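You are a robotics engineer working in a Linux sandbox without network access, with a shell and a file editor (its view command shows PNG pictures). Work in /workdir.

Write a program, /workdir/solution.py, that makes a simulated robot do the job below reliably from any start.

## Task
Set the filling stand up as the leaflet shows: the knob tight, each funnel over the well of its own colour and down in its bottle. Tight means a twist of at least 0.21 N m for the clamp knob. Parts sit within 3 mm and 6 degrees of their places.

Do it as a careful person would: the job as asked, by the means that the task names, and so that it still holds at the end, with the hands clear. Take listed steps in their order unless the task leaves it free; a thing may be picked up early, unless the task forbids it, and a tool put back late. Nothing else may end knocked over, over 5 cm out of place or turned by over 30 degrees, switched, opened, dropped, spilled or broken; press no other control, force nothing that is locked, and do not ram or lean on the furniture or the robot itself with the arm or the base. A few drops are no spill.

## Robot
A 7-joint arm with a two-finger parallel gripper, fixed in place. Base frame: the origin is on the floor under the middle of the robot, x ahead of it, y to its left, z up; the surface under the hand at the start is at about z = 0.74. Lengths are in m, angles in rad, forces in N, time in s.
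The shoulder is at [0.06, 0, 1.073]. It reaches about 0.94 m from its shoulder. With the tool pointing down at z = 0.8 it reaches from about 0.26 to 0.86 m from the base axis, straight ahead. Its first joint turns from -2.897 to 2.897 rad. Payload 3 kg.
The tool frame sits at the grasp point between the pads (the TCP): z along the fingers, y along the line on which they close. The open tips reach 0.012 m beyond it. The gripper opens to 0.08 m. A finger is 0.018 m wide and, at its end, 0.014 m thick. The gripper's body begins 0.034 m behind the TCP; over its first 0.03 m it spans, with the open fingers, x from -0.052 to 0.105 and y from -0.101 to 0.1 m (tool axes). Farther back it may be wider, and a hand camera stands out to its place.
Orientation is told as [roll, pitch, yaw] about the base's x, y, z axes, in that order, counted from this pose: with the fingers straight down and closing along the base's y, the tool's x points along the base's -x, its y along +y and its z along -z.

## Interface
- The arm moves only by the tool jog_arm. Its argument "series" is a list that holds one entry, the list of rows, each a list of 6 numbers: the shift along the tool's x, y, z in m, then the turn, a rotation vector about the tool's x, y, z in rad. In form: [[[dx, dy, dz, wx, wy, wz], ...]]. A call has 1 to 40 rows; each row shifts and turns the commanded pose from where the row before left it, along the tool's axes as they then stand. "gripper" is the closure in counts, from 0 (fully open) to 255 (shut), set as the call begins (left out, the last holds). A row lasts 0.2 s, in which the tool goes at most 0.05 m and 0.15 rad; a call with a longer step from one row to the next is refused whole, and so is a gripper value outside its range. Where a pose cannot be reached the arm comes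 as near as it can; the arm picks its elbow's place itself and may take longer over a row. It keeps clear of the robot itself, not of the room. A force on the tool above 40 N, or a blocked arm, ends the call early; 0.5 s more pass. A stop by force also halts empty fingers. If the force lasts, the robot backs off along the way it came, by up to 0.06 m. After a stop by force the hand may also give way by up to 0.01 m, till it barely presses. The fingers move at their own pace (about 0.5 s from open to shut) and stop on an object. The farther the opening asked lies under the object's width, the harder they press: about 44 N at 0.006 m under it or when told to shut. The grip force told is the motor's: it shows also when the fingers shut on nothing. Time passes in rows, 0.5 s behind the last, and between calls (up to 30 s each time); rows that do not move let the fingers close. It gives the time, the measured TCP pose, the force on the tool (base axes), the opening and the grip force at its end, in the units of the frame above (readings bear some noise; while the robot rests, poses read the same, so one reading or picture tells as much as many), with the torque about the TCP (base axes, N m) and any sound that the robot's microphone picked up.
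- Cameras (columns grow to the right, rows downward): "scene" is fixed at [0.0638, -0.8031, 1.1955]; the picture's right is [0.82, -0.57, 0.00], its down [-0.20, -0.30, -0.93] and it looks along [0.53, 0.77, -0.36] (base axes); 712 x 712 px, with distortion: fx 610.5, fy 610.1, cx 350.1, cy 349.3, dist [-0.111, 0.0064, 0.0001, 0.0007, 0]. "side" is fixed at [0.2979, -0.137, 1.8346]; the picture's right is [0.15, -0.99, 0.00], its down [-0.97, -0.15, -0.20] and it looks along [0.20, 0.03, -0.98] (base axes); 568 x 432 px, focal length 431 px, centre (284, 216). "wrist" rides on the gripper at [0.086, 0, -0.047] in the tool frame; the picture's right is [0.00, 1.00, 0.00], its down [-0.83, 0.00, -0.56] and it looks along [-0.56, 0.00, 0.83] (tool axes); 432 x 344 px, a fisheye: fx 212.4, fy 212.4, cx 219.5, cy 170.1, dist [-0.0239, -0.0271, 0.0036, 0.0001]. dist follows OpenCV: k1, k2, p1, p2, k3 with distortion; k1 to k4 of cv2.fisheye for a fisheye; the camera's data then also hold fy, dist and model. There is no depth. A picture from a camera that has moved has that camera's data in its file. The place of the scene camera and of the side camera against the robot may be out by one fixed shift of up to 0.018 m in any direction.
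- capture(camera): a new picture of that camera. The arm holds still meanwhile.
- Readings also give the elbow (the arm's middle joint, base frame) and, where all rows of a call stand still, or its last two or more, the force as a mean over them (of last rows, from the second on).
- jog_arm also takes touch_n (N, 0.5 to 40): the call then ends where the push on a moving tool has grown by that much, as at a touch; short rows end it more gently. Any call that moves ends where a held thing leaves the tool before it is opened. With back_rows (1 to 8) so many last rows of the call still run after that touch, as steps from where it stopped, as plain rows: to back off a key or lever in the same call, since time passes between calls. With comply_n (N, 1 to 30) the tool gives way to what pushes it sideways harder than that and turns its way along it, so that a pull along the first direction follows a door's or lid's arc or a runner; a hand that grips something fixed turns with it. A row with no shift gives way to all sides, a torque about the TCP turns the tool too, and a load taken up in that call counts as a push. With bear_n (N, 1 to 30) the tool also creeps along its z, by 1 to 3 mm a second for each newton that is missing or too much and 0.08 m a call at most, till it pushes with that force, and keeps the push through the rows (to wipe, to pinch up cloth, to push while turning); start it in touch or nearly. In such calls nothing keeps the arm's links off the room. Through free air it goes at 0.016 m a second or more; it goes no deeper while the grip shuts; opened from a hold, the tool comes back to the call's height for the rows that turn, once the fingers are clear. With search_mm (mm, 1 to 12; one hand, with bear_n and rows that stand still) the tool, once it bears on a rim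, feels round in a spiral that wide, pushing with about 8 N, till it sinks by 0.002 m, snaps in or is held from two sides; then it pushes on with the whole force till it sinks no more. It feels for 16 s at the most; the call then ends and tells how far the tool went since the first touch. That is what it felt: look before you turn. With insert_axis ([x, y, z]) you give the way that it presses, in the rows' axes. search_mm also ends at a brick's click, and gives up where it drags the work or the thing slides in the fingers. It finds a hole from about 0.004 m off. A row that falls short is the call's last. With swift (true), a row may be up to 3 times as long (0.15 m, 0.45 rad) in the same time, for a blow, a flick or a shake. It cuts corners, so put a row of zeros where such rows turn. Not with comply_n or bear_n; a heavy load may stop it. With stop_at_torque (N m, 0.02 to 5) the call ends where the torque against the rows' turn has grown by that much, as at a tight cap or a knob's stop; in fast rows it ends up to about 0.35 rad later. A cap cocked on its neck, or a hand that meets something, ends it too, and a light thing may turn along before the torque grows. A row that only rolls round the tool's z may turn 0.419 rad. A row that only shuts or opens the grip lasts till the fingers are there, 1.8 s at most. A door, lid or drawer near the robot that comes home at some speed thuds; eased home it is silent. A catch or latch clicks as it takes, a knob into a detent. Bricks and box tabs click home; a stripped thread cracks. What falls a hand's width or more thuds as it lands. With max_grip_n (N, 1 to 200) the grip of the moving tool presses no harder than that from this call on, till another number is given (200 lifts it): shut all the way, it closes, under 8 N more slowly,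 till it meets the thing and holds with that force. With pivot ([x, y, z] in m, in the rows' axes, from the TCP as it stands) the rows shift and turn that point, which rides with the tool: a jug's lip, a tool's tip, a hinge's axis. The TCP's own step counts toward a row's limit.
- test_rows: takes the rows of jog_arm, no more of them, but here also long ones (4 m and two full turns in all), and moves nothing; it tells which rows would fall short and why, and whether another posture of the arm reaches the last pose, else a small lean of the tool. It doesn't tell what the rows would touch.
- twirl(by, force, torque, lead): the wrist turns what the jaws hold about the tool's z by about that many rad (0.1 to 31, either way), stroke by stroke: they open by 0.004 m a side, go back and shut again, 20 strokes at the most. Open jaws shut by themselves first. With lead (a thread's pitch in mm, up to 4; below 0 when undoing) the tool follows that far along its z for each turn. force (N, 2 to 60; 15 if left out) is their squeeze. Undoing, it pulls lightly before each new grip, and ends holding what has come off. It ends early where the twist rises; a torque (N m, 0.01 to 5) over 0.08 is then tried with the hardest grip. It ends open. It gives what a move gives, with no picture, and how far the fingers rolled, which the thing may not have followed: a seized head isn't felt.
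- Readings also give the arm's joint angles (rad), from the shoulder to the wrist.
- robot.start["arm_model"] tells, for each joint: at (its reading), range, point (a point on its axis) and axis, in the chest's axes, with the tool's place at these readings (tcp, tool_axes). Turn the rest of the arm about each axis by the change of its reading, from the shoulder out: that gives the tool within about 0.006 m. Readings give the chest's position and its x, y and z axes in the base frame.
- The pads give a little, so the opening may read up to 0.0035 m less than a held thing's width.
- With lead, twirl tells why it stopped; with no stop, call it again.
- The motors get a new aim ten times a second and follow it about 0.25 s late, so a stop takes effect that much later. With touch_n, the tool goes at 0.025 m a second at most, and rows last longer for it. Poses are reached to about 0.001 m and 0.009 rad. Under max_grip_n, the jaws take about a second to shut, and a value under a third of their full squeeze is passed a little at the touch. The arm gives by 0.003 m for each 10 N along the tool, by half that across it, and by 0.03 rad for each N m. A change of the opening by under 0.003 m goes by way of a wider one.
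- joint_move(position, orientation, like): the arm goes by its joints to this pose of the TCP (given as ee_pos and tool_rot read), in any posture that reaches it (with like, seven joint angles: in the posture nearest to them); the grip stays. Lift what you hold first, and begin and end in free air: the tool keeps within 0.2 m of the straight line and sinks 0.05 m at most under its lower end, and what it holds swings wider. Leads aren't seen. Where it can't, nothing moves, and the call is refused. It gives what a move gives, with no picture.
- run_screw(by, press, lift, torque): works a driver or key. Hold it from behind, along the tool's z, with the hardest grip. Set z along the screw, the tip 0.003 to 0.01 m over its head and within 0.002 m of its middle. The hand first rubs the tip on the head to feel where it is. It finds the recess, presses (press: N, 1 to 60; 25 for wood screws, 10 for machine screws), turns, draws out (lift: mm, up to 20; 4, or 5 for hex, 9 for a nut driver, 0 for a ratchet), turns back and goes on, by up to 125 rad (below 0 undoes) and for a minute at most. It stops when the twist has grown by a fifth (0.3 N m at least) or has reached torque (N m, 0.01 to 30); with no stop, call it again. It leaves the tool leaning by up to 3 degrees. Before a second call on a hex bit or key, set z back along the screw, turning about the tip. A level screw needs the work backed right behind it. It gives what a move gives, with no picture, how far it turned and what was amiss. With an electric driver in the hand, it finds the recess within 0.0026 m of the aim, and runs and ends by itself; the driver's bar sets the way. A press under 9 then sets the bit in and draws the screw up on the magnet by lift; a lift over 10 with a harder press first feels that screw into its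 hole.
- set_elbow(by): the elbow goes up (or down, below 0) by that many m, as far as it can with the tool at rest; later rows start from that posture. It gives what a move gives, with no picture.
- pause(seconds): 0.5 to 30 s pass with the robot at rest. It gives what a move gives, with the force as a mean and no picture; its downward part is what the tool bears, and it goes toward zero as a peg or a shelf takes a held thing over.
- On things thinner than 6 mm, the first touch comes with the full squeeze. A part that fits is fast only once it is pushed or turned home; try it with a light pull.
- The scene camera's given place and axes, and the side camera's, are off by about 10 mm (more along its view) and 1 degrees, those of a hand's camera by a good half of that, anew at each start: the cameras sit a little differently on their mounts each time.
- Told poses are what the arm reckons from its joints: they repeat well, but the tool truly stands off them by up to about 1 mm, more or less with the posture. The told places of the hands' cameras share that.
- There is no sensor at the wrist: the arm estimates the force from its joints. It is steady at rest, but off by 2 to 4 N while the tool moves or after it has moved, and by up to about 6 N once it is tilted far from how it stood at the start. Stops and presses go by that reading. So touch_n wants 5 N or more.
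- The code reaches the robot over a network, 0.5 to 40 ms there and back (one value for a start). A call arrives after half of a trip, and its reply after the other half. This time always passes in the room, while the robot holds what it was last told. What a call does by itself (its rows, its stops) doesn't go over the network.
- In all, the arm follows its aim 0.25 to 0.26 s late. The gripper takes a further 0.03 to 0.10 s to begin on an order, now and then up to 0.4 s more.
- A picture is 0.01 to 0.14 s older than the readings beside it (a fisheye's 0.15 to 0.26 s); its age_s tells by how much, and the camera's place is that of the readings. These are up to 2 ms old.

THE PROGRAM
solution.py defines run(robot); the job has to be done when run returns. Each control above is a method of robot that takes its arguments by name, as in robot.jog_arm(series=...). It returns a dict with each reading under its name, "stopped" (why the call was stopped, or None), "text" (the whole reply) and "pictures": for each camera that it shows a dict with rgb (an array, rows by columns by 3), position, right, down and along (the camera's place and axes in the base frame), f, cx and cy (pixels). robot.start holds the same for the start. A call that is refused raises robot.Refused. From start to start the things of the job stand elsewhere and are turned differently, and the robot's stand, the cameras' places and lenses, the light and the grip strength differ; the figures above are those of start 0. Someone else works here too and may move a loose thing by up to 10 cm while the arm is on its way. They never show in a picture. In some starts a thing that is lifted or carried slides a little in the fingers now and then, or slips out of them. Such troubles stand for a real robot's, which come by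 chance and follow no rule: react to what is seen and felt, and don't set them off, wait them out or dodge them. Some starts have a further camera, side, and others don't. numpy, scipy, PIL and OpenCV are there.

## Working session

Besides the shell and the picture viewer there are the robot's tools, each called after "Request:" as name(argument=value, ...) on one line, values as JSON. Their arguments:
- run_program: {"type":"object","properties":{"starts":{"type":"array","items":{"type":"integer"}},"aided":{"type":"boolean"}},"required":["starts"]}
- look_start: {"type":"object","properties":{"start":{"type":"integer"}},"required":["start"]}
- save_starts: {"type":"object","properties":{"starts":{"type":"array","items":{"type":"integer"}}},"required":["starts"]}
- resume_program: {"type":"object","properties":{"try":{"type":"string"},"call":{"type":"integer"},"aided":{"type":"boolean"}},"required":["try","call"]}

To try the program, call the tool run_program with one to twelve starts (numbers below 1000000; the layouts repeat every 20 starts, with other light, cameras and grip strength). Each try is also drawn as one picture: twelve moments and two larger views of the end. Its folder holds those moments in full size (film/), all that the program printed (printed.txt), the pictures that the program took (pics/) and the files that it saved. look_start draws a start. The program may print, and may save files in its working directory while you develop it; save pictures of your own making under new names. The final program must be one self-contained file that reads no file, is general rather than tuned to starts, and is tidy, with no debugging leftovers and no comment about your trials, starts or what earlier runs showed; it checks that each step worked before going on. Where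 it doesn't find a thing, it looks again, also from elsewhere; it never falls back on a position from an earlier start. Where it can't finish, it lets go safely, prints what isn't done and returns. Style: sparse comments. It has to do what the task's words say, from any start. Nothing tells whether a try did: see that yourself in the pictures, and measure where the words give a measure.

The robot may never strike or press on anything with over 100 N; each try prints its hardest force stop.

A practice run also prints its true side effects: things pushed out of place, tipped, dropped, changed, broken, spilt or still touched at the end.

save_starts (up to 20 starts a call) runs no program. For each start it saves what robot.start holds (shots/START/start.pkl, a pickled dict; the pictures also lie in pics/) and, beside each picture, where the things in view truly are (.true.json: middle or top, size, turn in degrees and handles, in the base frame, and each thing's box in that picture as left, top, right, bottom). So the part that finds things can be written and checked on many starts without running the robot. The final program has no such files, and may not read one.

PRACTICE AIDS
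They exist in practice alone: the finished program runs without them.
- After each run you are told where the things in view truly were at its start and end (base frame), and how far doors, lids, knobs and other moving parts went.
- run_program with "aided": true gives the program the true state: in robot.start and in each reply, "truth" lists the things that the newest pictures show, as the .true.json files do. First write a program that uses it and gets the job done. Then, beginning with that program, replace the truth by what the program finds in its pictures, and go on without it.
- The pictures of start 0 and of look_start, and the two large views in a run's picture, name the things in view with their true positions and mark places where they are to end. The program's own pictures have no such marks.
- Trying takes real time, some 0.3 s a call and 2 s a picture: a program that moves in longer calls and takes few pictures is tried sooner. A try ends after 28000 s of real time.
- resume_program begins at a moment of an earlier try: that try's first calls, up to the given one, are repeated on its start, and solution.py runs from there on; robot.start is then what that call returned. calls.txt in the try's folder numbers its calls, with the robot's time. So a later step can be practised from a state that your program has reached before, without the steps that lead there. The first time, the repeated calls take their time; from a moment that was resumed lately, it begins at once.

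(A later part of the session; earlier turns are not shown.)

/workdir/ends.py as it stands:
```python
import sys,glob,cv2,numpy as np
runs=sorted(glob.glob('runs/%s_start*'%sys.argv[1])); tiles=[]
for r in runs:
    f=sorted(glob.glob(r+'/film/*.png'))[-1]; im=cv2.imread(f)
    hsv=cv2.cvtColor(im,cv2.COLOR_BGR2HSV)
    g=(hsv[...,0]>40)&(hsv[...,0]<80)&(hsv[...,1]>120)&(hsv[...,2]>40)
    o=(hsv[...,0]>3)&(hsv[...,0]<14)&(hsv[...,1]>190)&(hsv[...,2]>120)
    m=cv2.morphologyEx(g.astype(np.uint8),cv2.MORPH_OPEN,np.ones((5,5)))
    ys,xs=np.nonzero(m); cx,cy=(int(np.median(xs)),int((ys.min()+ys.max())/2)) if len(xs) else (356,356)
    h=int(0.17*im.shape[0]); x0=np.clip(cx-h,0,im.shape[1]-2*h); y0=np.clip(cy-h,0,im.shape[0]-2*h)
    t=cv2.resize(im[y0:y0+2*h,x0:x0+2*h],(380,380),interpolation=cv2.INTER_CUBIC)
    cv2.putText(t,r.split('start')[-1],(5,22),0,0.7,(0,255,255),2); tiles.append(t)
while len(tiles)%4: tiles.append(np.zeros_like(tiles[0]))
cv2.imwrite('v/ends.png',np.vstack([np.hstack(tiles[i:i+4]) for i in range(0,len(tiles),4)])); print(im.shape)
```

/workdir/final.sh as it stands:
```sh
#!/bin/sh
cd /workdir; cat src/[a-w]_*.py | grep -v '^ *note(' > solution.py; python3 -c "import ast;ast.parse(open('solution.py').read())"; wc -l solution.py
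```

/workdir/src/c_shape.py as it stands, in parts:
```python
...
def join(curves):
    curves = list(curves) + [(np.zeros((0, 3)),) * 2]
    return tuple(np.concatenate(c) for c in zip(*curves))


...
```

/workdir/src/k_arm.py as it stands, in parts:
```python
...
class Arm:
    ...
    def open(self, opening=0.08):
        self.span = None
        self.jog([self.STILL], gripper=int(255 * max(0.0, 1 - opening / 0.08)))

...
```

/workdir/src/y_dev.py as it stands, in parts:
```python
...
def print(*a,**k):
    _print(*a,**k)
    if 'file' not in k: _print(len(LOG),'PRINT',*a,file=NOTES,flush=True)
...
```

View /workdir/v/ends.png

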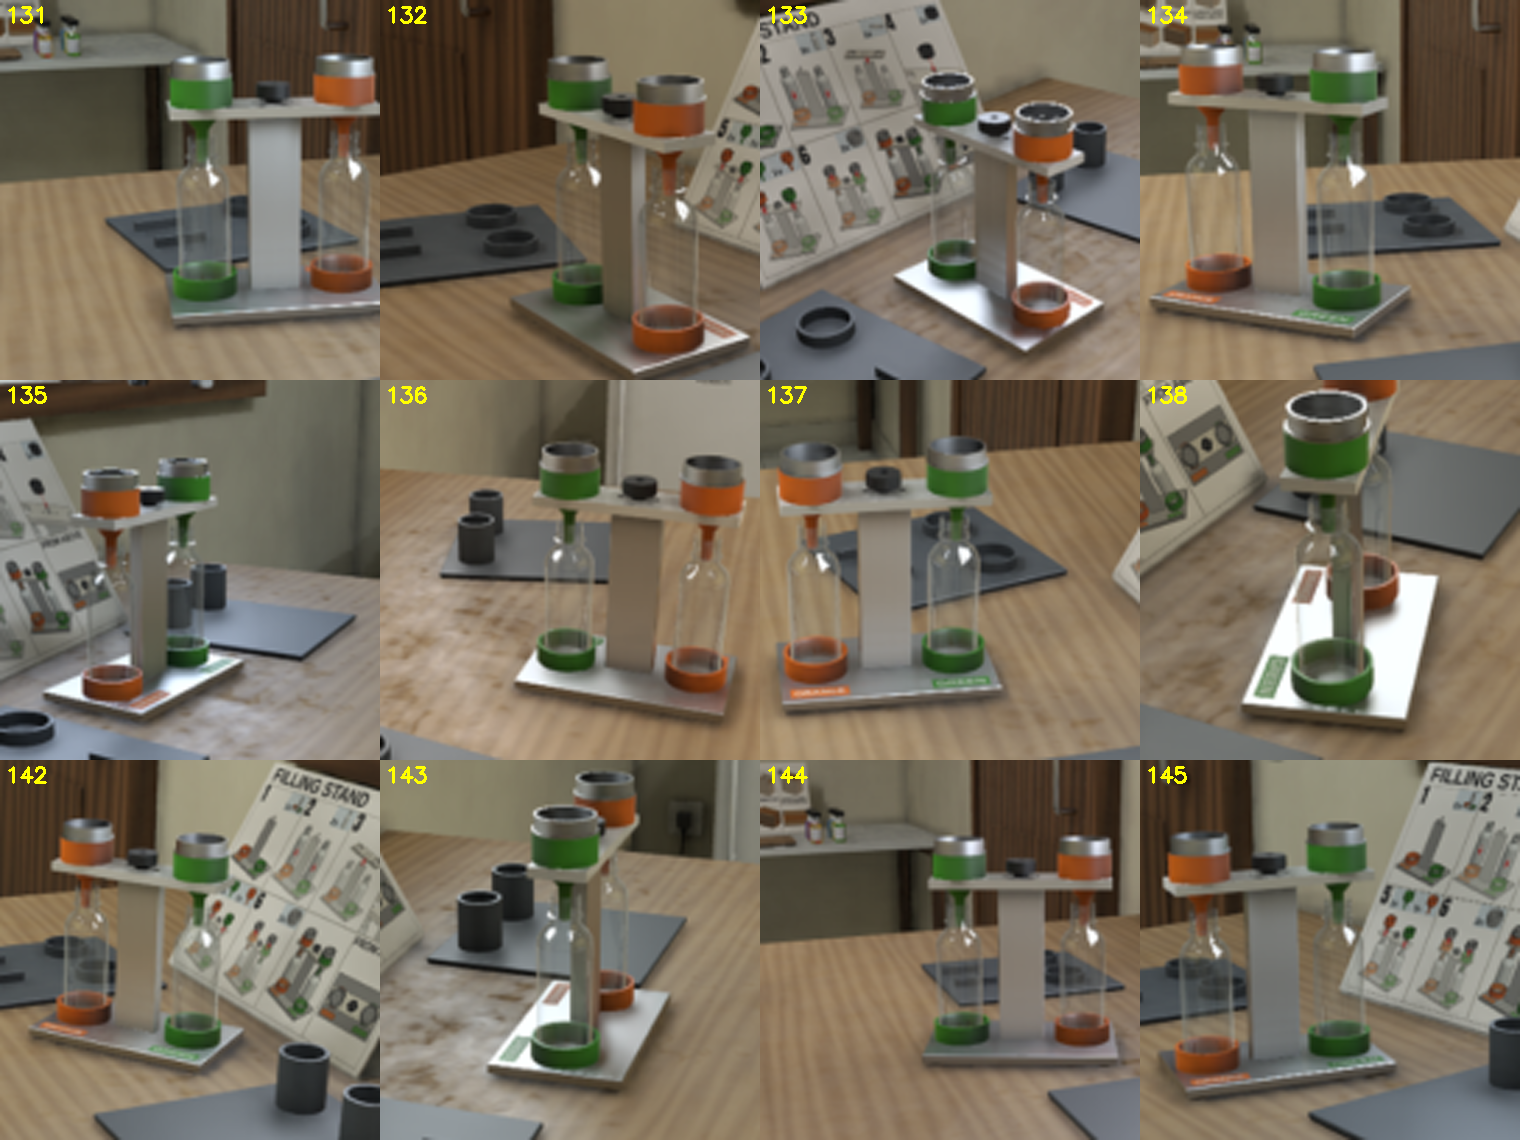

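```bash
cd /workdir && export OMP_NUM_THREADS=1 OPENBLAS_NUM_THREADS=1 && ./final.sh && python3 lint.py; cp solution.py bak/final_v11.py; grep -n "#" solution.py | cut -c1-140; grep -nE "open\(|pickle|note\(|truth|import " solution.py | grep -v "arm.open"; sed -n 1,150p solution.py
```

```text
2121 solution.py
unused top run
unused arg edges eye
undefined []
blank runs 0 comments 6
413:# Between the fingers, the glass shows a slimmer contour.
801:# Parts that look much the same upside down, and the height at which their foot then is.
1579:# Survey views: bearing from the workplace, reach, height, pitch and yaw of the hand.
1821:            # Glass doesn't show how far it has slid along its axis; that is left to touch.
1827:# For each part: its foot's height over the stand's once it is set in, and how far above that it can first catch.
2066:            # A part that hasn't been seen yet has no score and no place, and is searched for in its turn.
6:import contextlib
7:import copy
9:import cv2
10:import numpy as np
11:from scipy import ndimage
12:from scipy.spatial.transform import Rotation
1557:    def open(self, opening=0.08):
"""Sets the filling stand up: bottles, bridge, knob, funnels and strainer cups, in the leaflet's order.

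Things are found by fitting the outlines of their models to the wrist camera's pictures. Each part is
set in by touch and then looked at again before the next one is fetched.
"""
import contextlib
import copy

import cv2
import numpy as np
from scipy import ndimage
from scipy.spatial.transform import Rotation

UP = np.array([0.0, 0.0, 1.0])
TOOL_DOWN = np.diag([-1.0, 1.0, -1.0])
TABLE_LEVEL = 0.74


def norm(v):
    return np.linalg.norm(v, axis=-1)


def unit(v):
    v = np.asarray(v, float)
    return v / np.maximum(norm(v), 1e-12)[..., None]


def rot(vec):
    return Rotation.from_rotvec(vec).as_matrix()


def rotvec(R):
    return Rotation.from_matrix(R).as_rotvec()


def rot_y(a):
    return rot(np.multiply.outer(a, [0, 1, 0]))


def rot_z(a):
    return rot(np.multiply.outer(a, UP))


def wrap(a, period=2 * np.pi):
    return (a + period / 2) % period - period / 2


def frame(R=None, p=(0, 0, 0)):
    R = np.eye(3) if R is None else np.asarray(R, float)
    p = np.asarray(p, float)
    T = np.zeros(np.broadcast_shapes(R.shape[:-2], p.shape[:-1]) + (4, 4))
    T[..., :3, :3], T[..., :3, 3], T[..., 3, 3] = R, p, 1
    return T


def inv(T):
    Rt = np.swapaxes(T[..., :3, :3], -1, -2)
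    return frame(Rt, -(Rt @ T[..., :3, 3:])[..., 0])


def apply(T, P):
    return P @ np.swapaxes(T[..., :3, :3], -1, -2) + T[..., None, :3, 3]


def shifted(T, d):
    T = T.copy()
    T[..., :3, 3] += d
    return T


def turn_between(a, b):
    axis = np.cross(a, b)
    if norm(axis) < 1e-9:
        return np.eye(3)
    return rot(unit(axis) * np.arctan2(norm(axis), np.dot(a, b)))


def blend(A, B, s):
    s = np.asarray(s, float)
    w = rotvec(A[:3, :3].T @ B[:3, :3])
    return frame(A[:3, :3] @ rot(np.multiply.outer(s, w)), A[:3, 3] + np.multiply.outer(s, B[:3, 3] - A[:3, 3]))


def gap(A, B):
    return norm(A[:3, 3] - B[:3, 3]), norm(rotvec(A[:3, :3].T @ B[:3, :3]))


class Kinematics:
    def __init__(self, start):
        m = start["arm_model"]
        chest = frame(np.array(start["chest axes"]).T, start["chest position"])
        self.q0 = np.array(m["at"])
        self.lo, self.hi = np.array(m["range"]).T
        self.point = apply(chest, np.array(m["point"]))
        self.axis = unit(np.array(m["axis"]) @ chest[:3, :3].T)
        self.tool = chest @ frame(rot(rotvec(np.array(m["tool_axes"]).T)), m["tcp"])
        self.skew = np.array([np.cross(a, np.eye(3)).T for a in self.axis])
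        self.shoulder = self.point[0]

    def chain(self, q):
        d = np.asarray(q) - self.q0
        T, out = np.eye(4), []
        for i, K in enumerate(self.skew):
            s, c = np.sin(d[..., i, None, None]), np.cos(d[..., i, None, None])
            R = np.eye(3) + s * K + (1 - c) * (K @ K)
            T = T @ frame(R, self.point[i] - R @ self.point[i])
            out.append(T)
        return out

    def fk(self, q):
        return self.chain(q)[-1] @ self.tool

    def jacobian(self, q):
        chain = self.chain(q)
        T = chain[-1] @ self.tool
        cols = []
        for C, p, a in zip(chain, self.point, self.axis):
            w = C[..., :3, :3] @ a
            arm = T[..., :3, 3] - C[..., :3, :3] @ p - C[..., :3, 3]
            cols.append(np.concatenate([np.cross(w, arm), 0.25 * w], -1))
        return T, np.stack(cols, -1)

    def ik(self, T, q, margin=0.05, steps=40):
        q = np.array(np.broadcast_to(q, (len(T), 7)))
        lo, hi = self.lo + margin, self.hi - margin
        live, ok = np.arange(len(T)), np.zeros(len(T), bool)
        for _ in range(steps):
            now, J = self.jacobian(q[live])
            w = rotvec(T[live, :3, :3] @ np.swapaxes(now[:, :3, :3], 1, 2))
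            e = np.concatenate([T[live, :3, 3] - now[:, :3, 3], 0.25 * w], 1)
            done = norm(e) < 3e-4
            ok[live[done]] = True
            live, J, e = live[~done], J[~done], e[~done]
            if not len(live):
                break
            damp = (1e-4 + 0.05 * norm(e) ** 2)[:, None, None] * np.eye(6)
            for _ in range(2):
                Jt = np.swapaxes(J, 1, 2)
                dq = (Jt @ np.linalg.solve(J @ Jt + damp, e[..., None]))[..., 0]
                stuck = ((q[live] <= lo) & (dq < 0)) | ((q[live] >= hi) & (dq > 0))
                J = J * ~stuck[:, None]
            dq /= np.maximum(1, np.abs(dq).max(1) / 0.5)[:, None]
            q[live] = np.clip(q[live] + dq, lo, hi)
        return q, ok


class View:
    """One picture with its camera; `mount` is the correction of the camera's told pose."""

    def __init__(self, pic, mount=None):
```

Request:
run_program(starts=[146,147,148,149,150,153,154,160,161,163,172,219])

```text
start 146: the program ran to its end; ended at 947 s after 514 calls; force stops 0; side effects: none; picture: runs/032_start146/film.png
truly, at the start (base frame, m): filling stand middle [0.521, -0.205, 0.845], turned -89.0 degrees; funnel bridge middle [0.583, 0.07, 0.765], turned -90.0 degrees; open bottle middle [0.687, -0.189, 0.817], turned -6.0 degrees; filling funnel middle [0.687, -0.498, 0.788], turned -32.0 degrees; strainer cup middle [0.636, -0.34, 0.761], turned 88.0 degrees; open bottle middle [0.427, 0.024, 0.817], turned 22.0 degrees; filling funnel middle [0.721, -0.365, 0.788], turned 98.0 degrees; strainer cup middle [0.497, -0.524, 0.756], turned -24.0 degrees; clamp knob middle [0.387, -0.302, 0.749], turned 43.0 degrees; parts board middle [0.658, 0.07, 0.751], turned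 -90.0 degrees
truly, at the end (base frame, m): filling stand middle [0.521, -0.205, 0.845], turned -89.0 degrees; funnel bridge middle [0.521, -0.205, 0.932], turned -89.0 degrees; open bottle middle [0.523, -0.274, 0.83], turned -37.0 degrees; filling funnel middle [0.521, -0.137, 0.923], turned -29.0 degrees; strainer cup middle [0.521, -0.273, 0.961], turned 88.0 degrees; open bottle middle [0.521, -0.138, 0.83], turned -35.0 degrees; filling funnel middle [0.522, -0.273, 0.923], turned 97.0 degrees; strainer cup middle [0.521, -0.137, 0.961], turned 9.0 degrees; clamp knob middle [0.521, -0.205, 0.946], turned 11.0 degrees; parts board middle [0.658, -0.47, 0.772], turned -90.0 degrees
The knob is down and bears a twist of 0.66 N m.
The stand is set up.

start 147: the program ran to its end; ended at 998 s after 550 calls; force stops 0; side effects: none; picture: runs/032_start147/film.png
truly, at the start (base frame, m): filling stand middle [0.429, 0.297, 0.845], turned 41.0 degrees; funnel bridge middle [0.327, 0.568, 0.765], turned -45.0 degrees; open bottle middle [0.296, 0.811, 0.764], turned -142.0 degrees; filling funnel middle [0.652, 0.105, 0.78], turned -159.0 degrees; strainer cup middle [0.734, 0.423, 0.756], turned -41.0 degrees; open bottle middle [0.356, 0.431, 0.817], turned -32.0 degrees; filling funnel middle [0.605, 0.233, 0.788], turned 2.0 degrees; strainer cup middle [0.563, 0.487, 0.756], turned -1.0 degrees; clamp knob middle [0.706, 0.277, 0.757], turned -76.0 degrees
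truly, at the end (base frame, m): filling stand middle [0.429, 0.297, 0.845], turned 41.0 degrees; funnel bridge middle [0.429, 0.298, 0.932], turned -139.0 degrees; open bottle middle [0.479, 0.341, 0.83], turned -117.0 degrees; filling funnel middle [0.378, 0.253, 0.923], turned -102.0 degrees; strainer cup middle [0.378, 0.252, 0.961], turned 6.0 degrees; open bottle middle [0.377, 0.253, 0.83], turned -73.0 degrees; filling funnel middle [0.48, 0.342, 0.923], turned 21.0 degrees; strainer cup middle [0.48, 0.341, 0.961], turned 9.0 degrees; clamp knob middle [0.429, 0.297, 0.946], turned -106.0 degrees
The knob is down and bears a twist of 0.57 N m.
The stand is set up.

start 148: the program ran to its end; ended at 1051 s after 562 calls; force stops 0; side effects: none; picture: runs/032_start148/film.png
truly, at the start (base frame, m): filling stand middle [0.439, 0.011, 0.845], turned -101.0 degrees; funnel bridge middle [0.582, 0.313, 0.765], turned -86.0 degrees; open bottle middle [0.857, 0.362, 0.764], turned 94.0 degrees; filling funnel middle [0.579, -0.209, 0.788], turned -131.0 degrees; strainer cup middle [0.59, 0.011, 0.756], turned -146.0 degrees; open bottle middle [0.711, 0.266, 0.825], turned -86.0 degrees; filling funnel middle [0.602, 0.114, 0.78], turned -144.0 degrees; strainer cup middle [0.613, -0.321, 0.764], turned 6.0 degrees; clamp knob middle [0.651, -0.251, 0.757], turned -23.0 degrees; parts board middle [0.644, -0.306, 0.772], turned -98.0 degrees
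truly, at the end (base frame, m): filling stand middle [0.44, 0.012, 0.845], turned -101.0 degrees; funnel bridge middle [0.44, 0.012, 0.932], turned -101.0 degrees; open bottle middle [0.427, -0.053, 0.83], turned 99.0 degrees; filling funnel middle [0.452, 0.078, 0.923], turned -108.0 degrees; strainer cup middle [0.427, -0.055, 0.961], turned -156.0 degrees; open bottle middle [0.453, 0.078, 0.83], turned -107.0 degrees; filling funnel middle [0.427, -0.054, 0.923], turned -173.0 degrees; strainer cup middle [0.452, 0.079, 0.961], turned 46.0 degrees; clamp knob middle [0.44, 0.012, 0.946], turned -67.0 degrees
The knob is down and bears a twist of 0.40 N m.
The stand is set up.

start 149: the program ran to its end; ended at 1316 s after 721 calls; force stops 0; side effects: none; picture: runs/032_start149/film.png
truly, at the start (base frame, m): filling stand middle [0.657, 0.227, 0.845], turned -81.0 degrees; funnel bridge middle [0.562, 0.57, 0.765], turned -94.0 degrees; open bottle middle [0.685, 0.361, 0.774], turned -9.0 degrees; filling funnel middle [0.666, -0.072, 0.788], turned 89.0 degrees; strainer cup middle [0.819, -0.166, 0.756], turned 102.0 degrees; open bottle middle [0.509, 0.343, 0.817], turned -131.0 degrees; filling funnel middle [0.825, -0.044, 0.78], turned -142.0 degrees; strainer cup middle [0.593, -0.103, 0.764], turned -88.0 degrees; clamp knob middle [0.522, 0.245, 0.749], turned -146.0 degrees
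truly, at the end (base frame, m): filling stand middle [0.657, 0.227, 0.845], turned -81.0 degrees; funnel bridge middle [0.657, 0.228, 0.932], turned -81.0 degrees; open bottle middle [0.666, 0.16, 0.83], turned 153.0 degrees; filling funnel middle [0.645, 0.295, 0.923], turned 165.0 degrees; strainer cup middle [0.668, 0.159, 0.961], turned 126.0 degrees; open bottle middle [0.646, 0.294, 0.83], turned -144.0 degrees; filling funnel middle [0.668, 0.16, 0.923], turned -127.0 degrees; strainer cup middle [0.645, 0.295, 0.961], turned -52.0 degrees; clamp knob middle [0.657, 0.227, 0.946], turned 161.0 degrees; parts board middle [0.658, -0.02, 0.772], turned -90.0 degrees; leaflet middle [0.904, 0.239, 0.873], turned -91.0 degrees
Trying again: the bottle doesn't go in
Trying again: the part has slipped
The knob is down and bears a twist of 0.59 N m.
The stand is set up.

start 150: the program ran to its end; ended at 914 s after 501 calls; force stops 0; side effects: none; picture: runs/032_start150/film.png
truly, at the start (base frame, m): filling stand middle [0.546, 0.437, 0.845], turned -124.0 degrees; funnel bridge middle [0.292, 0.603, 0.765], turned -45.0 degrees; open bottle middle [0.207, 0.757, 0.817], turned 133.0 degrees; filling funnel middle [0.776, 0.252, 0.788], turned 81.0 degrees; strainer cup middle [0.662, 0.232, 0.764], turned 58.0 degrees; open bottle middle [0.486, 0.565, 0.817], turned 179.0 degrees; filling funnel middle [0.628, 0.126, 0.78], turned -147.0 degrees; strainer cup middle [0.746, 0.065, 0.756], turned 80.0 degrees; clamp knob middle [0.448, 0.151, 0.749], turned -92.0 degrees
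truly, at the end (base frame, m): filling stand middle [0.546, 0.437, 0.845], turned -124.0 degrees; funnel bridge middle [0.547, 0.436, 0.932], turned -123.0 degrees; open bottle middle [0.585, 0.492, 0.83], turned 116.0 degrees; filling funnel middle [0.585, 0.492, 0.923], turned 115.0 degrees; strainer cup middle [0.509, 0.38, 0.961], turned 77.0 degrees; open bottle middle [0.51, 0.38, 0.83], turned 159.0 degrees; filling funnel middle [0.509, 0.38, 0.923], turned -37.0 degrees; strainer cup middle [0.584, 0.493, 0.961], turned 123.0 degrees; clamp knob middle [0.546, 0.437, 0.946], turned -100.0 degrees; parts board middle [0.727, 0.274, 0.772], turned -45.0 degrees; leaflet middle [0.679, 0.692, 0.873], turned -43.0 degrees
The knob is down and bears a twist of 0.46 N m.
The stand is set up.

start 153: the program ran to its end; ended at 1057 s after 551 calls; force stops 0; side effects: none; picture: runs/032_start153/film.png
truly, at the start (base frame, m): filling stand middle [0.617, -0.002, 0.845], turned -7.0 degrees; funnel bridge middle [0.583, 0.22, 0.765], turned -90.0 degrees; open bottle middle [0.863, 0.302, 0.764], turned -82.0 degrees; filling funnel middle [0.852, -0.334, 0.78], turned -8.0 degrees; strainer cup middle [0.482, -0.344, 0.756], turned 54.0 degrees; open bottle middle [0.457, 0.229, 0.817], turned -171.0 degrees; filling funnel middle [0.647, -0.468, 0.78], turned 48.0 degrees; strainer cup middle [0.454, -0.245, 0.756], turned 44.0 degrees; clamp knob middle [0.717, -0.183, 0.749], turned -138.0 degrees; parts board middle [0.658, 0.22, 0.751], turned -90.0 degrees
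truly, at the end (base frame, m): filling stand middle [0.619, -0.009, 0.845], turned -8.0 degrees; funnel bridge middle [0.619, -0.008, 0.932], turned 172.0 degrees; open bottle middle [0.554, 0.0, 0.83], turned 12.0 degrees; filling funnel middle [0.553, 0.0, 0.923], turned 24.0 degrees; strainer cup middle [0.689, -0.017, 0.961], turned 92.0 degrees; open bottle middle [0.687, -0.019, 0.83], turned -172.0 degrees; filling funnel middle [0.687, -0.016, 0.923], turned 86.0 degrees; strainer cup middle [0.553, 0.0, 0.961], turned 74.0 degrees; clamp knob middle [0.619, -0.009, 0.946], turned -163.0 degrees; leaflet middle [0.916, -0.068, 0.873], turned -94.0 degrees; parts board middle [0.658, 0.22, 0.751], turned -90.0 degrees; parts board middle [0.658, -0.32, 0.772], turned -90.0 degrees
The knob is down and bears a twist of 0.68 N m.
The stand is set up.

start 154: the program ran to its end; ended at 1079 s after 588 calls; force stops 0; side effects: none; picture: runs/032_start154/film.png
truly, at the start (base frame, m): filling stand middle [0.618, 0.269, 0.845], turned -36.0 degrees; funnel bridge middle [0.683, 0.52, 0.765], turned -90.0 degrees; open bottle middle [0.571, 0.549, 0.817], turned 156.0 degrees; filling funnel middle [0.906, -0.008, 0.78], turned -55.0 degrees; strainer cup middle [0.85, -0.115, 0.763], turned -28.0 degrees; open bottle middle [0.812, 0.358, 0.817], turned 30.0 degrees; filling funnel middle [0.818, 0.132, 0.763], turned -160.0 degrees; strainer cup middle [0.697, -0.029, 0.764], turned 149.0 degrees; clamp knob middle [0.732, -0.148, 0.749], turned -23.0 degrees
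truly, at the end (base frame, m): filling stand middle [0.618, 0.268, 0.845], turned -36.0 degrees; funnel bridge middle [0.618, 0.268, 0.932], turned -35.0 degrees; open bottle middle [0.674, 0.227, 0.83], turned 124.0 degrees; filling funnel middle [0.563, 0.308, 0.923], turned -54.0 degrees; strainer cup middle [0.563, 0.307, 0.961], turned 32.0 degrees; open bottle middle [0.564, 0.308, 0.83], turned 11.0 degrees; filling funnel middle [0.674, 0.227, 0.923], turned -97.0 degrees; strainer cup middle [0.673, 0.228, 0.961], turned -172.0 degrees; clamp knob middle [0.618, 0.268, 0.946], turned -18.0 degrees; leaflet middle [1.011, 0.264, 0.873], turned -85.0 degrees; parts board middle [0.75, -0.005, 0.772], turned -86.0 degrees; parts board middle [0.758, 0.52, 0.751], turned -90.0 degrees
The knob is down and bears a twist of 0.61 N m.
Trying again: the part has slipped
The stand is set up.

start 160: the program ran to its end; ended at 883 s after 497 calls; force stops 0; side effects: none; picture: runs/032_start160/film.png
truly, at the start (base frame, m): filling stand middle [0.453, -0.059, 0.845], turned -82.0 degrees; funnel bridge middle [0.56, 0.225, 0.765], turned -58.0 degrees; open bottle middle [0.691, 0.324, 0.825], turned 180.0 degrees; filling funnel middle [0.487, -0.265, 0.78], turned -7.0 degrees; strainer cup middle [0.686, -0.211, 0.764], turned -169.0 degrees; open bottle middle [0.599, -0.011, 0.817], turned -26.0 degrees; filling funnel middle [0.425, -0.385, 0.78], turned -104.0 degrees; strainer cup middle [0.675, -0.351, 0.764], turned 74.0 degrees; clamp knob middle [0.833, -0.348, 0.749], turned 130.0 degrees
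truly, at the end (base frame, m): filling stand middle [0.453, -0.059, 0.845], turned -82.0 degrees; funnel bridge middle [0.453, -0.059, 0.932], turned -82.0 degrees; open bottle middle [0.462, -0.125, 0.83], turned 112.0 degrees; filling funnel middle [0.444, 0.008, 0.923], turned -34.0 degrees; strainer cup middle [0.464, -0.126, 0.961], turned -176.0 degrees; open bottle middle [0.445, 0.009, 0.83], turned -5.0 degrees; filling funnel middle [0.464, -0.126, 0.923], turned -121.0 degrees; strainer cup middle [0.443, 0.008, 0.961], turned 106.0 degrees; clamp knob middle [0.453, -0.059, 0.946], turned 13.0 degrees; parts board middle [0.624, 0.264, 0.751], turned -58.0 degrees
The knob is down and bears a twist of 0.30 N m.
The stand is set up.

start 161: the program ran to its end; ended at 1021 s after 540 calls; force stops 0; side effects: none; picture: runs/032_start161/film.png
truly, at the start (base frame, m): filling stand middle [0.705, -0.074, 0.845], turned -98.0 degrees; funnel bridge middle [0.566, 0.21, 0.765], turned -98.0 degrees; open bottle middle [0.854, 0.289, 0.764], turned 84.0 degrees; filling funnel middle [0.82, -0.391, 0.762], turned 71.0 degrees; strainer cup middle [0.488, -0.15, 0.756], turned 66.0 degrees; open bottle middle [0.57, -0.001, 0.817], turned 150.0 degrees; filling funnel middle [0.466, -0.313, 0.78], turned 58.0 degrees; strainer cup middle [0.562, -0.384, 0.764], turned 83.0 degrees; clamp knob middle [0.614, -0.504, 0.749], turned 83.0 degrees; parts board middle [0.64, 0.199, 0.751], turned -98.0 degrees; parts board middle [0.659, -0.354, 0.772], turned -86.0 degrees
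truly, at the end (base frame, m): filling stand middle [0.704, -0.074, 0.845], turned -98.0 degrees; funnel bridge middle [0.704, -0.073, 0.932], turned -98.0 degrees; open bottle middle [0.694, -0.14, 0.83], turned -156.0 degrees; filling funnel middle [0.713, -0.006, 0.923], turned -42.0 degrees; strainer cup middle [0.714, -0.005, 0.961], turned 76.0 degrees; open bottle middle [0.715, -0.005, 0.83], turned 170.0 degrees; filling funnel middle [0.695, -0.141, 0.923], turned 85.0 degrees; strainer cup middle [0.696, -0.14, 0.961], turned 110.0 degrees; clamp knob middle [0.704, -0.074, 0.946], turned 79.0 degrees; leaflet middle [0.917, -0.057, 0.873], turned -92.0 degrees; parts board middle [0.659, -0.354, 0.772], turned -86.0 degrees
The knob is down and bears a twist of 0.34 N m.
The stand is set up.

start 163: the program ran to its end; ended at 953 s after 536 calls; force stops 0; side effects: none; picture: runs/032_start163/film.png
truly, at the start (base frame, m): filling stand middle [0.308, 0.553, 0.845], turned 137.0 degrees; funnel bridge middle [0.115, 0.78, 0.765], turned -45.0 degrees; open bottle middle [0.228, 0.776, 0.825], turned 25.0 degrees; filling funnel middle [0.547, 0.306, 0.788], turned -151.0 degrees; strainer cup middle [0.429, 0.621, 0.756], turned 49.0 degrees; open bottle middle [0.098, 0.487, 0.817], turned -179.0 degrees; filling funnel middle [0.694, 0.533, 0.78], turned -64.0 degrees; strainer cup middle [0.432, 0.32, 0.756], turned 75.0 degrees; clamp knob middle [0.595, 0.472, 0.757], turned 11.0 degrees
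truly, at the end (base frame, m): filling stand middle [0.308, 0.553, 0.845], turned 137.0 degrees; funnel bridge middle [0.308, 0.553, 0.932], turned -43.0 degrees; open bottle middle [0.258, 0.601, 0.83], turned 66.0 degrees; filling funnel middle [0.358, 0.507, 0.923], turned -121.0 degrees; strainer cup middle [0.26, 0.602, 0.961], turned 71.0 degrees; open bottle middle [0.359, 0.507, 0.83], turned 150.0 degrees; filling funnel middle [0.26, 0.601, 0.923], turned -132.0 degrees; strainer cup middle [0.359, 0.508, 0.961], turned 94.0 degrees; clamp knob middle [0.308, 0.553, 0.946], turned 7.0 degrees; parts board middle [0.168, 0.833, 0.751], turned -45.0 degrees
The knob is down and bears a twist of 0.46 N m.
The stand is set up.

start 172: the program ran to its end; ended at 1098 s after 601 calls; force stops 0; side effects: none; picture: runs/032_start172/film.png
truly, at the start (base frame, m): filling stand middle [0.592, -0.066, 0.845], turned 85.0 degrees; funnel bridge middle [0.528, 0.273, 0.765], turned -111.0 degrees; open bottle middle [0.798, 0.177, 0.764], turned -110.0 degrees; filling funnel middle [0.888, -0.337, 0.78], turned 95.0 degrees; strainer cup middle [0.457, -0.326, 0.756], turned -14.0 degrees; open bottle middle [0.455, 0.033, 0.817], turned 96.0 degrees; filling funnel middle [0.642, -0.3, 0.788], turned 101.0 degrees; strainer cup middle [0.542, -0.496, 0.756], turned 68.0 degrees; clamp knob middle [0.479, -0.108, 0.749], turned -129.0 degrees
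truly, at the end (base frame, m): filling stand middle [0.592, -0.066, 0.845], turned 85.0 degrees; funnel bridge middle [0.592, -0.065, 0.932], turned -95.0 degrees; open bottle middle [0.587, -0.133, 0.83], turned 32.0 degrees; filling funnel middle [0.588, -0.134, 0.923], turned 161.0 degrees; strainer cup middle [0.587, -0.134, 0.961], turned 12.0 degrees; open bottle middle [0.598, 0.001, 0.83], turned 36.0 degrees; filling funnel middle [0.599, 0.003, 0.923], turned 130.0 degrees; strainer cup middle [0.598, 0.002, 0.961], turned 121.0 degrees; clamp knob middle [0.592, -0.066, 0.946], turned -160.0 degrees; parts board middle [0.598, 0.246, 0.751], turned -111.0 degrees; leaflet middle [0.923, -0.068, 0.873], turned -91.0 degrees
Trying again: the part has slipped
The knob is down and bears a twist of 0.48 N m.
The stand is set up.

start 219: the program ran to its end; ended at 1014 s after 548 calls; force stops 0; side effects: none; picture: runs/032_start219/film.png
truly, at the start (base frame, m): filling stand middle [0.54, 0.452, 0.845], turned 50.0 degrees; funnel bridge middle [0.309, 0.548, 0.765], turned -33.0 degrees; open bottle middle [0.314, 0.738, 0.825], turned -155.0 degrees; filling funnel middle [0.888, 0.335, 0.762], turned -49.0 degrees; strainer cup middle [0.796, 0.106, 0.763], turned -29.0 degrees; open bottle middle [0.697, 0.421, 0.817], turned 173.0 degrees; filling funnel middle [0.694, 0.141, 0.788], turned -135.0 degrees; strainer cup middle [0.573, 0.178, 0.756], turned -180.0 degrees; clamp knob middle [0.405, 0.343, 0.749], turned 162.0 degrees; parts board middle [0.762, 0.239, 0.772], turned -45.0 degrees
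truly, at the end (base frame, m): filling stand middle [0.54, 0.452, 0.845], turned 50.0 degrees; funnel bridge middle [0.541, 0.452, 0.932], turned -129.0 degrees; open bottle middle [0.497, 0.4, 0.83], turned 167.0 degrees; filling funnel middle [0.497, 0.399, 0.923], turned -93.0 degrees; strainer cup middle [0.497, 0.399, 0.961], turned 3.0 degrees; open bottle middle [0.583, 0.504, 0.83], turned -123.0 degrees; filling funnel middle [0.584, 0.504, 0.923], turned -101.0 degrees; strainer cup middle [0.583, 0.503, 0.961], turned -155.0 degrees; clamp knob middle [0.54, 0.452, 0.946], turned 119.0 degrees; leaflet middle [0.782, 0.575, 0.873], turned -46.0 degrees; parts board middle [0.35, 0.612, 0.751], turned -33.0 degrees
The knob is down and bears a twist of 0.60 N m.
Trying again: the funnel can't be placed as it is held
The stand is set up.
```

```bash
cd /workdir && python3 ends.py 032; ls runs/032_start149 ; head -5 runs/032_start149/calls.txt | cut -c1-250
```

```text
(400, 640, 3)
calls.txt
film
film.png
pics
printed.txt
solution.py
1 0.8 s jog_arm
2 2.8 s joint_move
3 4.7 s joint_move
4 5.7 s pause
5 5.8 s capture
```

View /workdir/v/ends.png

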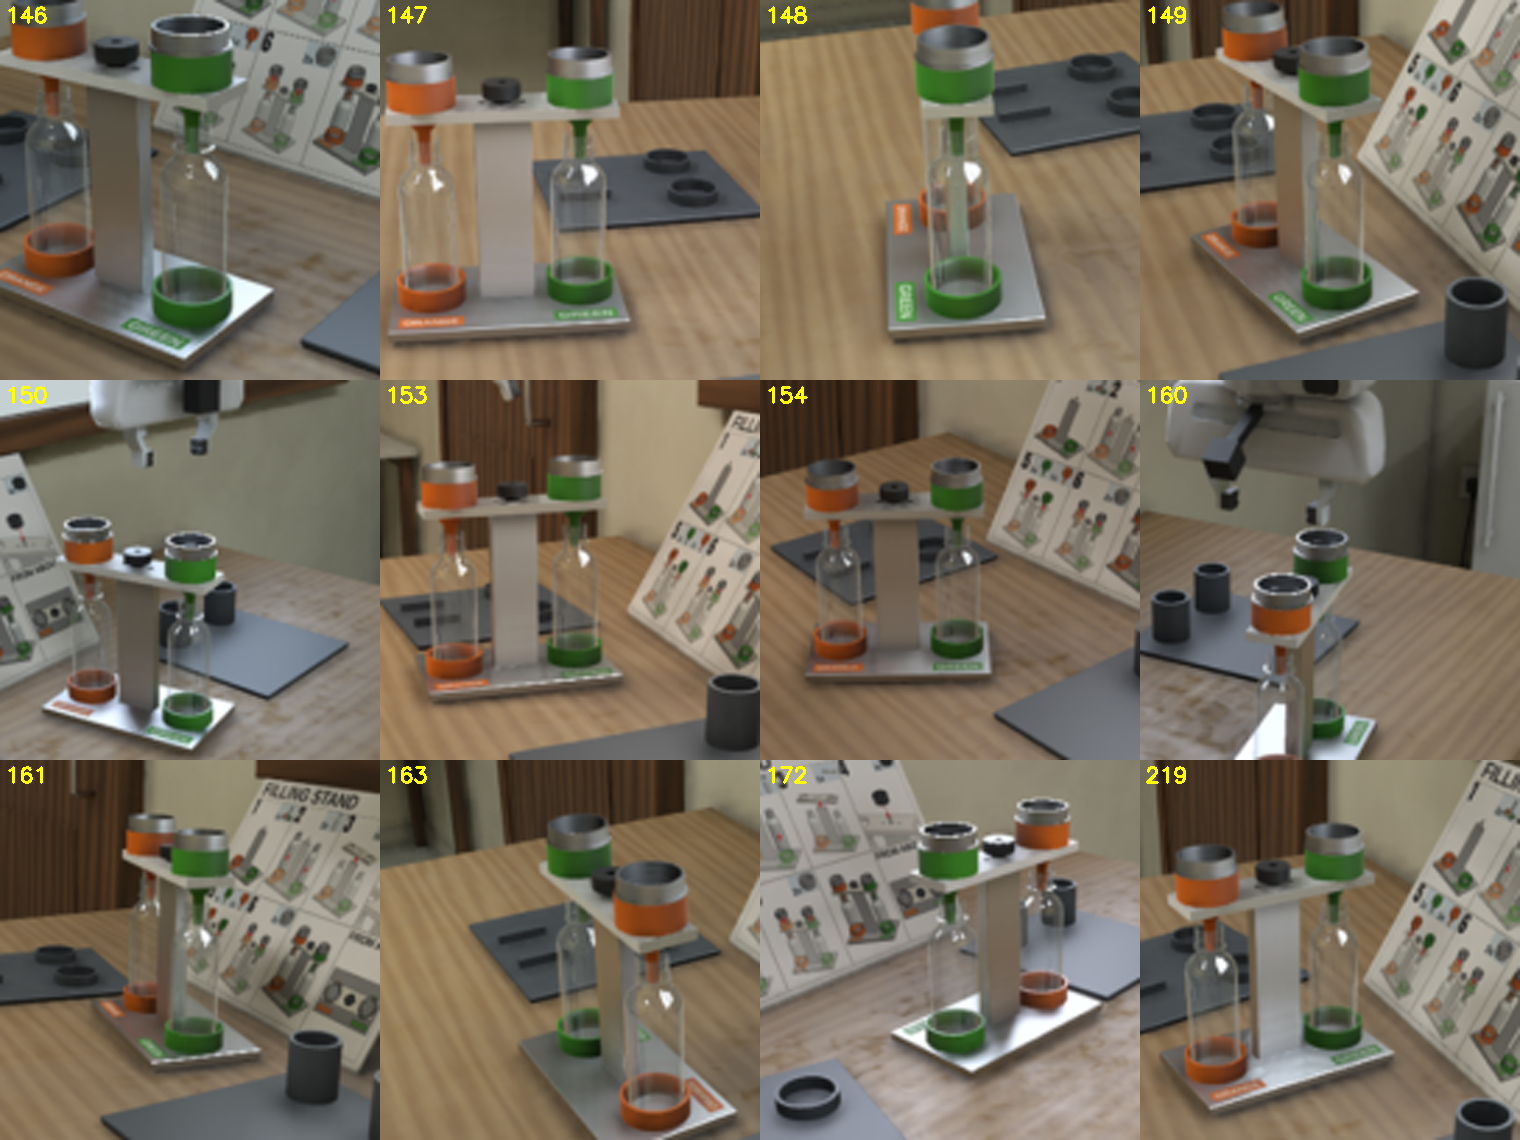

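```bash
cd /workdir && grep -n "WELL_X" src/d_models.py | head -3; grep -n "KNOB\b\|knob" src/d_models.py src/h_find.py | cut -c1-200; cat > t79.py <<'E'
import glob,re,numpy as np
for r in sorted(glob.glob('runs/03[01]_start*'))+sorted(glob.glob('runs/02[89]_start*')):
    try: L=open(r+'/notes.txt').read().splitlines()
    except: continue
    w=np.array([[float(x) for x in l.split()[2:5]] for l in L if l.split()[1]=='wind'])
    t=[l for l in L if l.split()[1]=='twirl']
    if len(w): print(r[5:],'%.2f'%np.convolve(w[:,0],np.ones(3)/3,'valid').max(),len(t),t[-1].split(' ',2)[2][:28],'|',' '.join('%d'%round(100*x) for x in w[:,0]),'| %.1f %.1f %.1f'%(w[0,1]*1000,w[:,1].min()*1000,w[-1,1]*1000))
E
python3 t79.py
```

```text
19:WELL_X, PLATE, POST, BOARD = 0.068, 0.012, 0.186, 0.008
22:              tube(26.2, 30.2, 12, 30, -WELL_X), tube(26.2, 30.2, 12, 30, WELL_X),
25:                     holes=[(-WELL_X, 0.02), (WELL_X, 0.02), (0, 0.004), (-0.017, 0.003), (0.017, 0.003)]))
src/d_models.py:35:KNOB = Shape(Lathe([(7.3, 0, 1), (7.3, 6, 0), (15.9, 6, 1), (15.9, 18, 1)], [(3.7, 0, 1), (3.7, 18, 1)], step=0.002))
src/h_find.py:25:    Kind("knob", KNOB, 0.4, tilts=(0, np.pi, SIDE, 0.6)),
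src/h_find.py:28:OVERTURNED = {"knob": 0.024, "cup": 0.036}
src/h_find.py:180:        if kind.name == "knob" and not tilt:
src/h_find.py:181:            return [Body("knob", KNOB, frame(None, p + 0.004 * UP)) for p in self.peaks(centres, 0.022, False)]
src/h_find.py:194:        turn = 0.02 if KINDS[guess.name].key else 0.15 if guess.name in ("cup", "knob") or not upright else 0.01
src/h_find.py:215:        """Fits the guess; a bottle's highlight and a knob's hole count towards its score."""
src/h_find.py:222:        if body.score > 0.05 and body.name == "knob" and upright:
030_start124 0.52 3 the twist at the wrist rose  | 45 55 44 55 38 | 29.3 29.3 30.4
030_start125 0.29 3 the twist at the wrist rose  | 8 42 12 33 | 30.2 30.2 31.3
030_start126 0.68 3 the twist at the wrist rose  | 52 45 47 36 17 19 11 7 44 63 60 80 51 44 | 31.4 29.1 30.4
030_start127 0.67 3 the twist at the wrist rose  | 45 74 65 56 77 68 50 63 | 29.1 29.1 30.4
030_start128 0.60 3 the twist at the wrist rose  | 23 23 7 9 -1 -14 36 42 42 66 52 63 50 37 | 31.3 29.2 30.7
030_start129 0.60 3 the twist at the wrist rose  | -4 -20 30 46 40 40 55 76 50 42 | 29.9 29.3 30.4
030_start130 0.61 3 the twist at the wrist rose  | 26 11 30 20 20 11 4 2 33 43 52 61 64 59 50 | 31.3 29.3 30.4
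030_start140 0.65 3 the twist at the wrist rose  | 15 4 -12 17 24 47 39 37 56 56 64 75 47 | 30.4 29.3 30.4
030_start141 0.72 3 the twist at the wrist rose  | 22 19 8 14 10 -1 4 -13 44 41 40 63 65 81 72 59 32 | 31.2 29.2 30.4
030_start151 0.58 3 the twist at the wrist rose  | 45 49 70 54 29 38 | 30.0 30.0 31.2
030_start152 0.59 3 the twist at the wrist rose  | 38 51 36 66 64 47 | 30.0 30.0 31.1
031_start131 0.45 3 the twist at the wrist rose  | 48 51 37 45 31 | 30.6 30.6 31.3
031_start132 0.82 3 the twist at the wrist rose  | 43 39 43 34 70 65 85 85 76 67 | 29.1 29.1 30.3
031_start133 0.46 3 the twist at the wrist rose  | 19 15 17 3 10 -1 -9 2 -19 47 23 58 40 39 | 31.1 29.3 30.5
031_start134 0.81 3 the twist at the wrist rose  | 31 32 39 47 20 24 7 14 4 8 57 62 53 70 65 82 80 81 | 31.1 29.0 30.1
031_start135 0.61 3 the twist at the wrist rose  | -17 -3 -6 -21 29 22 31 61 68 56 56 41 31 | 30.8 29.1 30.4
031_start136 0.64 3 the twist at the wrist rose  | 18 40 28 44 64 66 60 44 | 29.1 29.1 30.3
031_start137 0.68 3 the twist at the wrist rose  | 41 16 14 17 14 5 1 -5 4 47 64 65 59 70 58 74 | 31.3 29.2 30.3
031_start138 0.59 3 the twist at the wrist rose  | 33 49 54 35 35 10 6 11 15 10 11 60 56 46 57 60 59 | 30.8 29.2 30.4
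031_start142 0.51 3 the twist at the wrist rose  | 25 26 13 20 10 4 1 43 54 55 45 41 47 | 31.5 29.4 30.6
031_start143 0.63 3 the twist at the wrist rose  | 42 38 56 44 55 70 64 52 | 29.2 29.2 30.4
031_start144 0.48 3 the twist at the wrist rose  | 34 36 38 52 56 34 54 | 29.2 29.2 30.6
031_start145 0.82 3 the twist at the wrist rose  | 31 38 18 22 7 23 42 44 54 79 92 74 77 75 | 31.2 29.1 30.3
028_start111 0.35 3 the twist at the wrist rose  | 39 38 29 16 5 2 -5 -5 -6 -15 -11 34 22 36 35 32 | 30.7 29.4 30.7
028_start112 0.59 3 the twist at the wrist rose  | 27 43 46 66 64 47 47 | 29.9 29.9 31.0
028_start113 0.45 3 the twist at the wrist rose  | -1 33 37 50 46 | 29.4 29.3 30.6
028_start114 0.54 3 the twist at the wrist rose  | 34 30 50 34 34 30 24 36 6 0 50 52 58 40 48 48 56 | 31.1 29.2 30.3
028_start115 0.67 3 the twist at the wrist rose  | 29 15 -12 -5 3 32 44 42 55 81 50 68 | 31.0 29.2 30.2
028_start116 0.68 3 the twist at the wrist rose  | 38 38 58 34 56 58 76 70 60 50 | 29.2 29.2 30.3
028_start117 0.43 3 the twist at the wrist rose  | 50 42 36 20 | 30.4 30.4 31.5
028_start118 0.86 3 the twist at the wrist rose  | 27 32 13 9 12 2 51 47 67 61 90 82 87 | 31.4 29.1 29.9
028_start120 0.52 3 the twist at the wrist rose  | 15 16 -10 0 29 46 34 50 55 51 36 | 31.1 29.3 30.8
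028_start121 0.65 3 the twist at the wrist rose  | 17 14 22 0 1 11 42 42 42 43 45 70 65 59 | 31.2 29.1 30.2
028_start122 0.53 3 the twist at the wrist rose  | 10 8 0 7 41 42 53 55 50 32 | 30.6 29.2 30.3
028_start139 0.39 3 the twist at the wrist rose  | 20 29 42 40 35 | 30.1 30.1 31.1
029_start159 0.38 3 the twist at the wrist rose  | 30 41 38 35 15 | 30.6 30.6 31.5
029_start179 0.44 3 the twist at the wrist rose  | 22 20 18 -3 -3 -5 -13 -16 39 37 58 33 41 53 | 31.5 29.3 30.8
029_start199 0.38 3 the twist at the wrist rose  | 41 35 40 27 11 | 30.1 30.1 31.2
```

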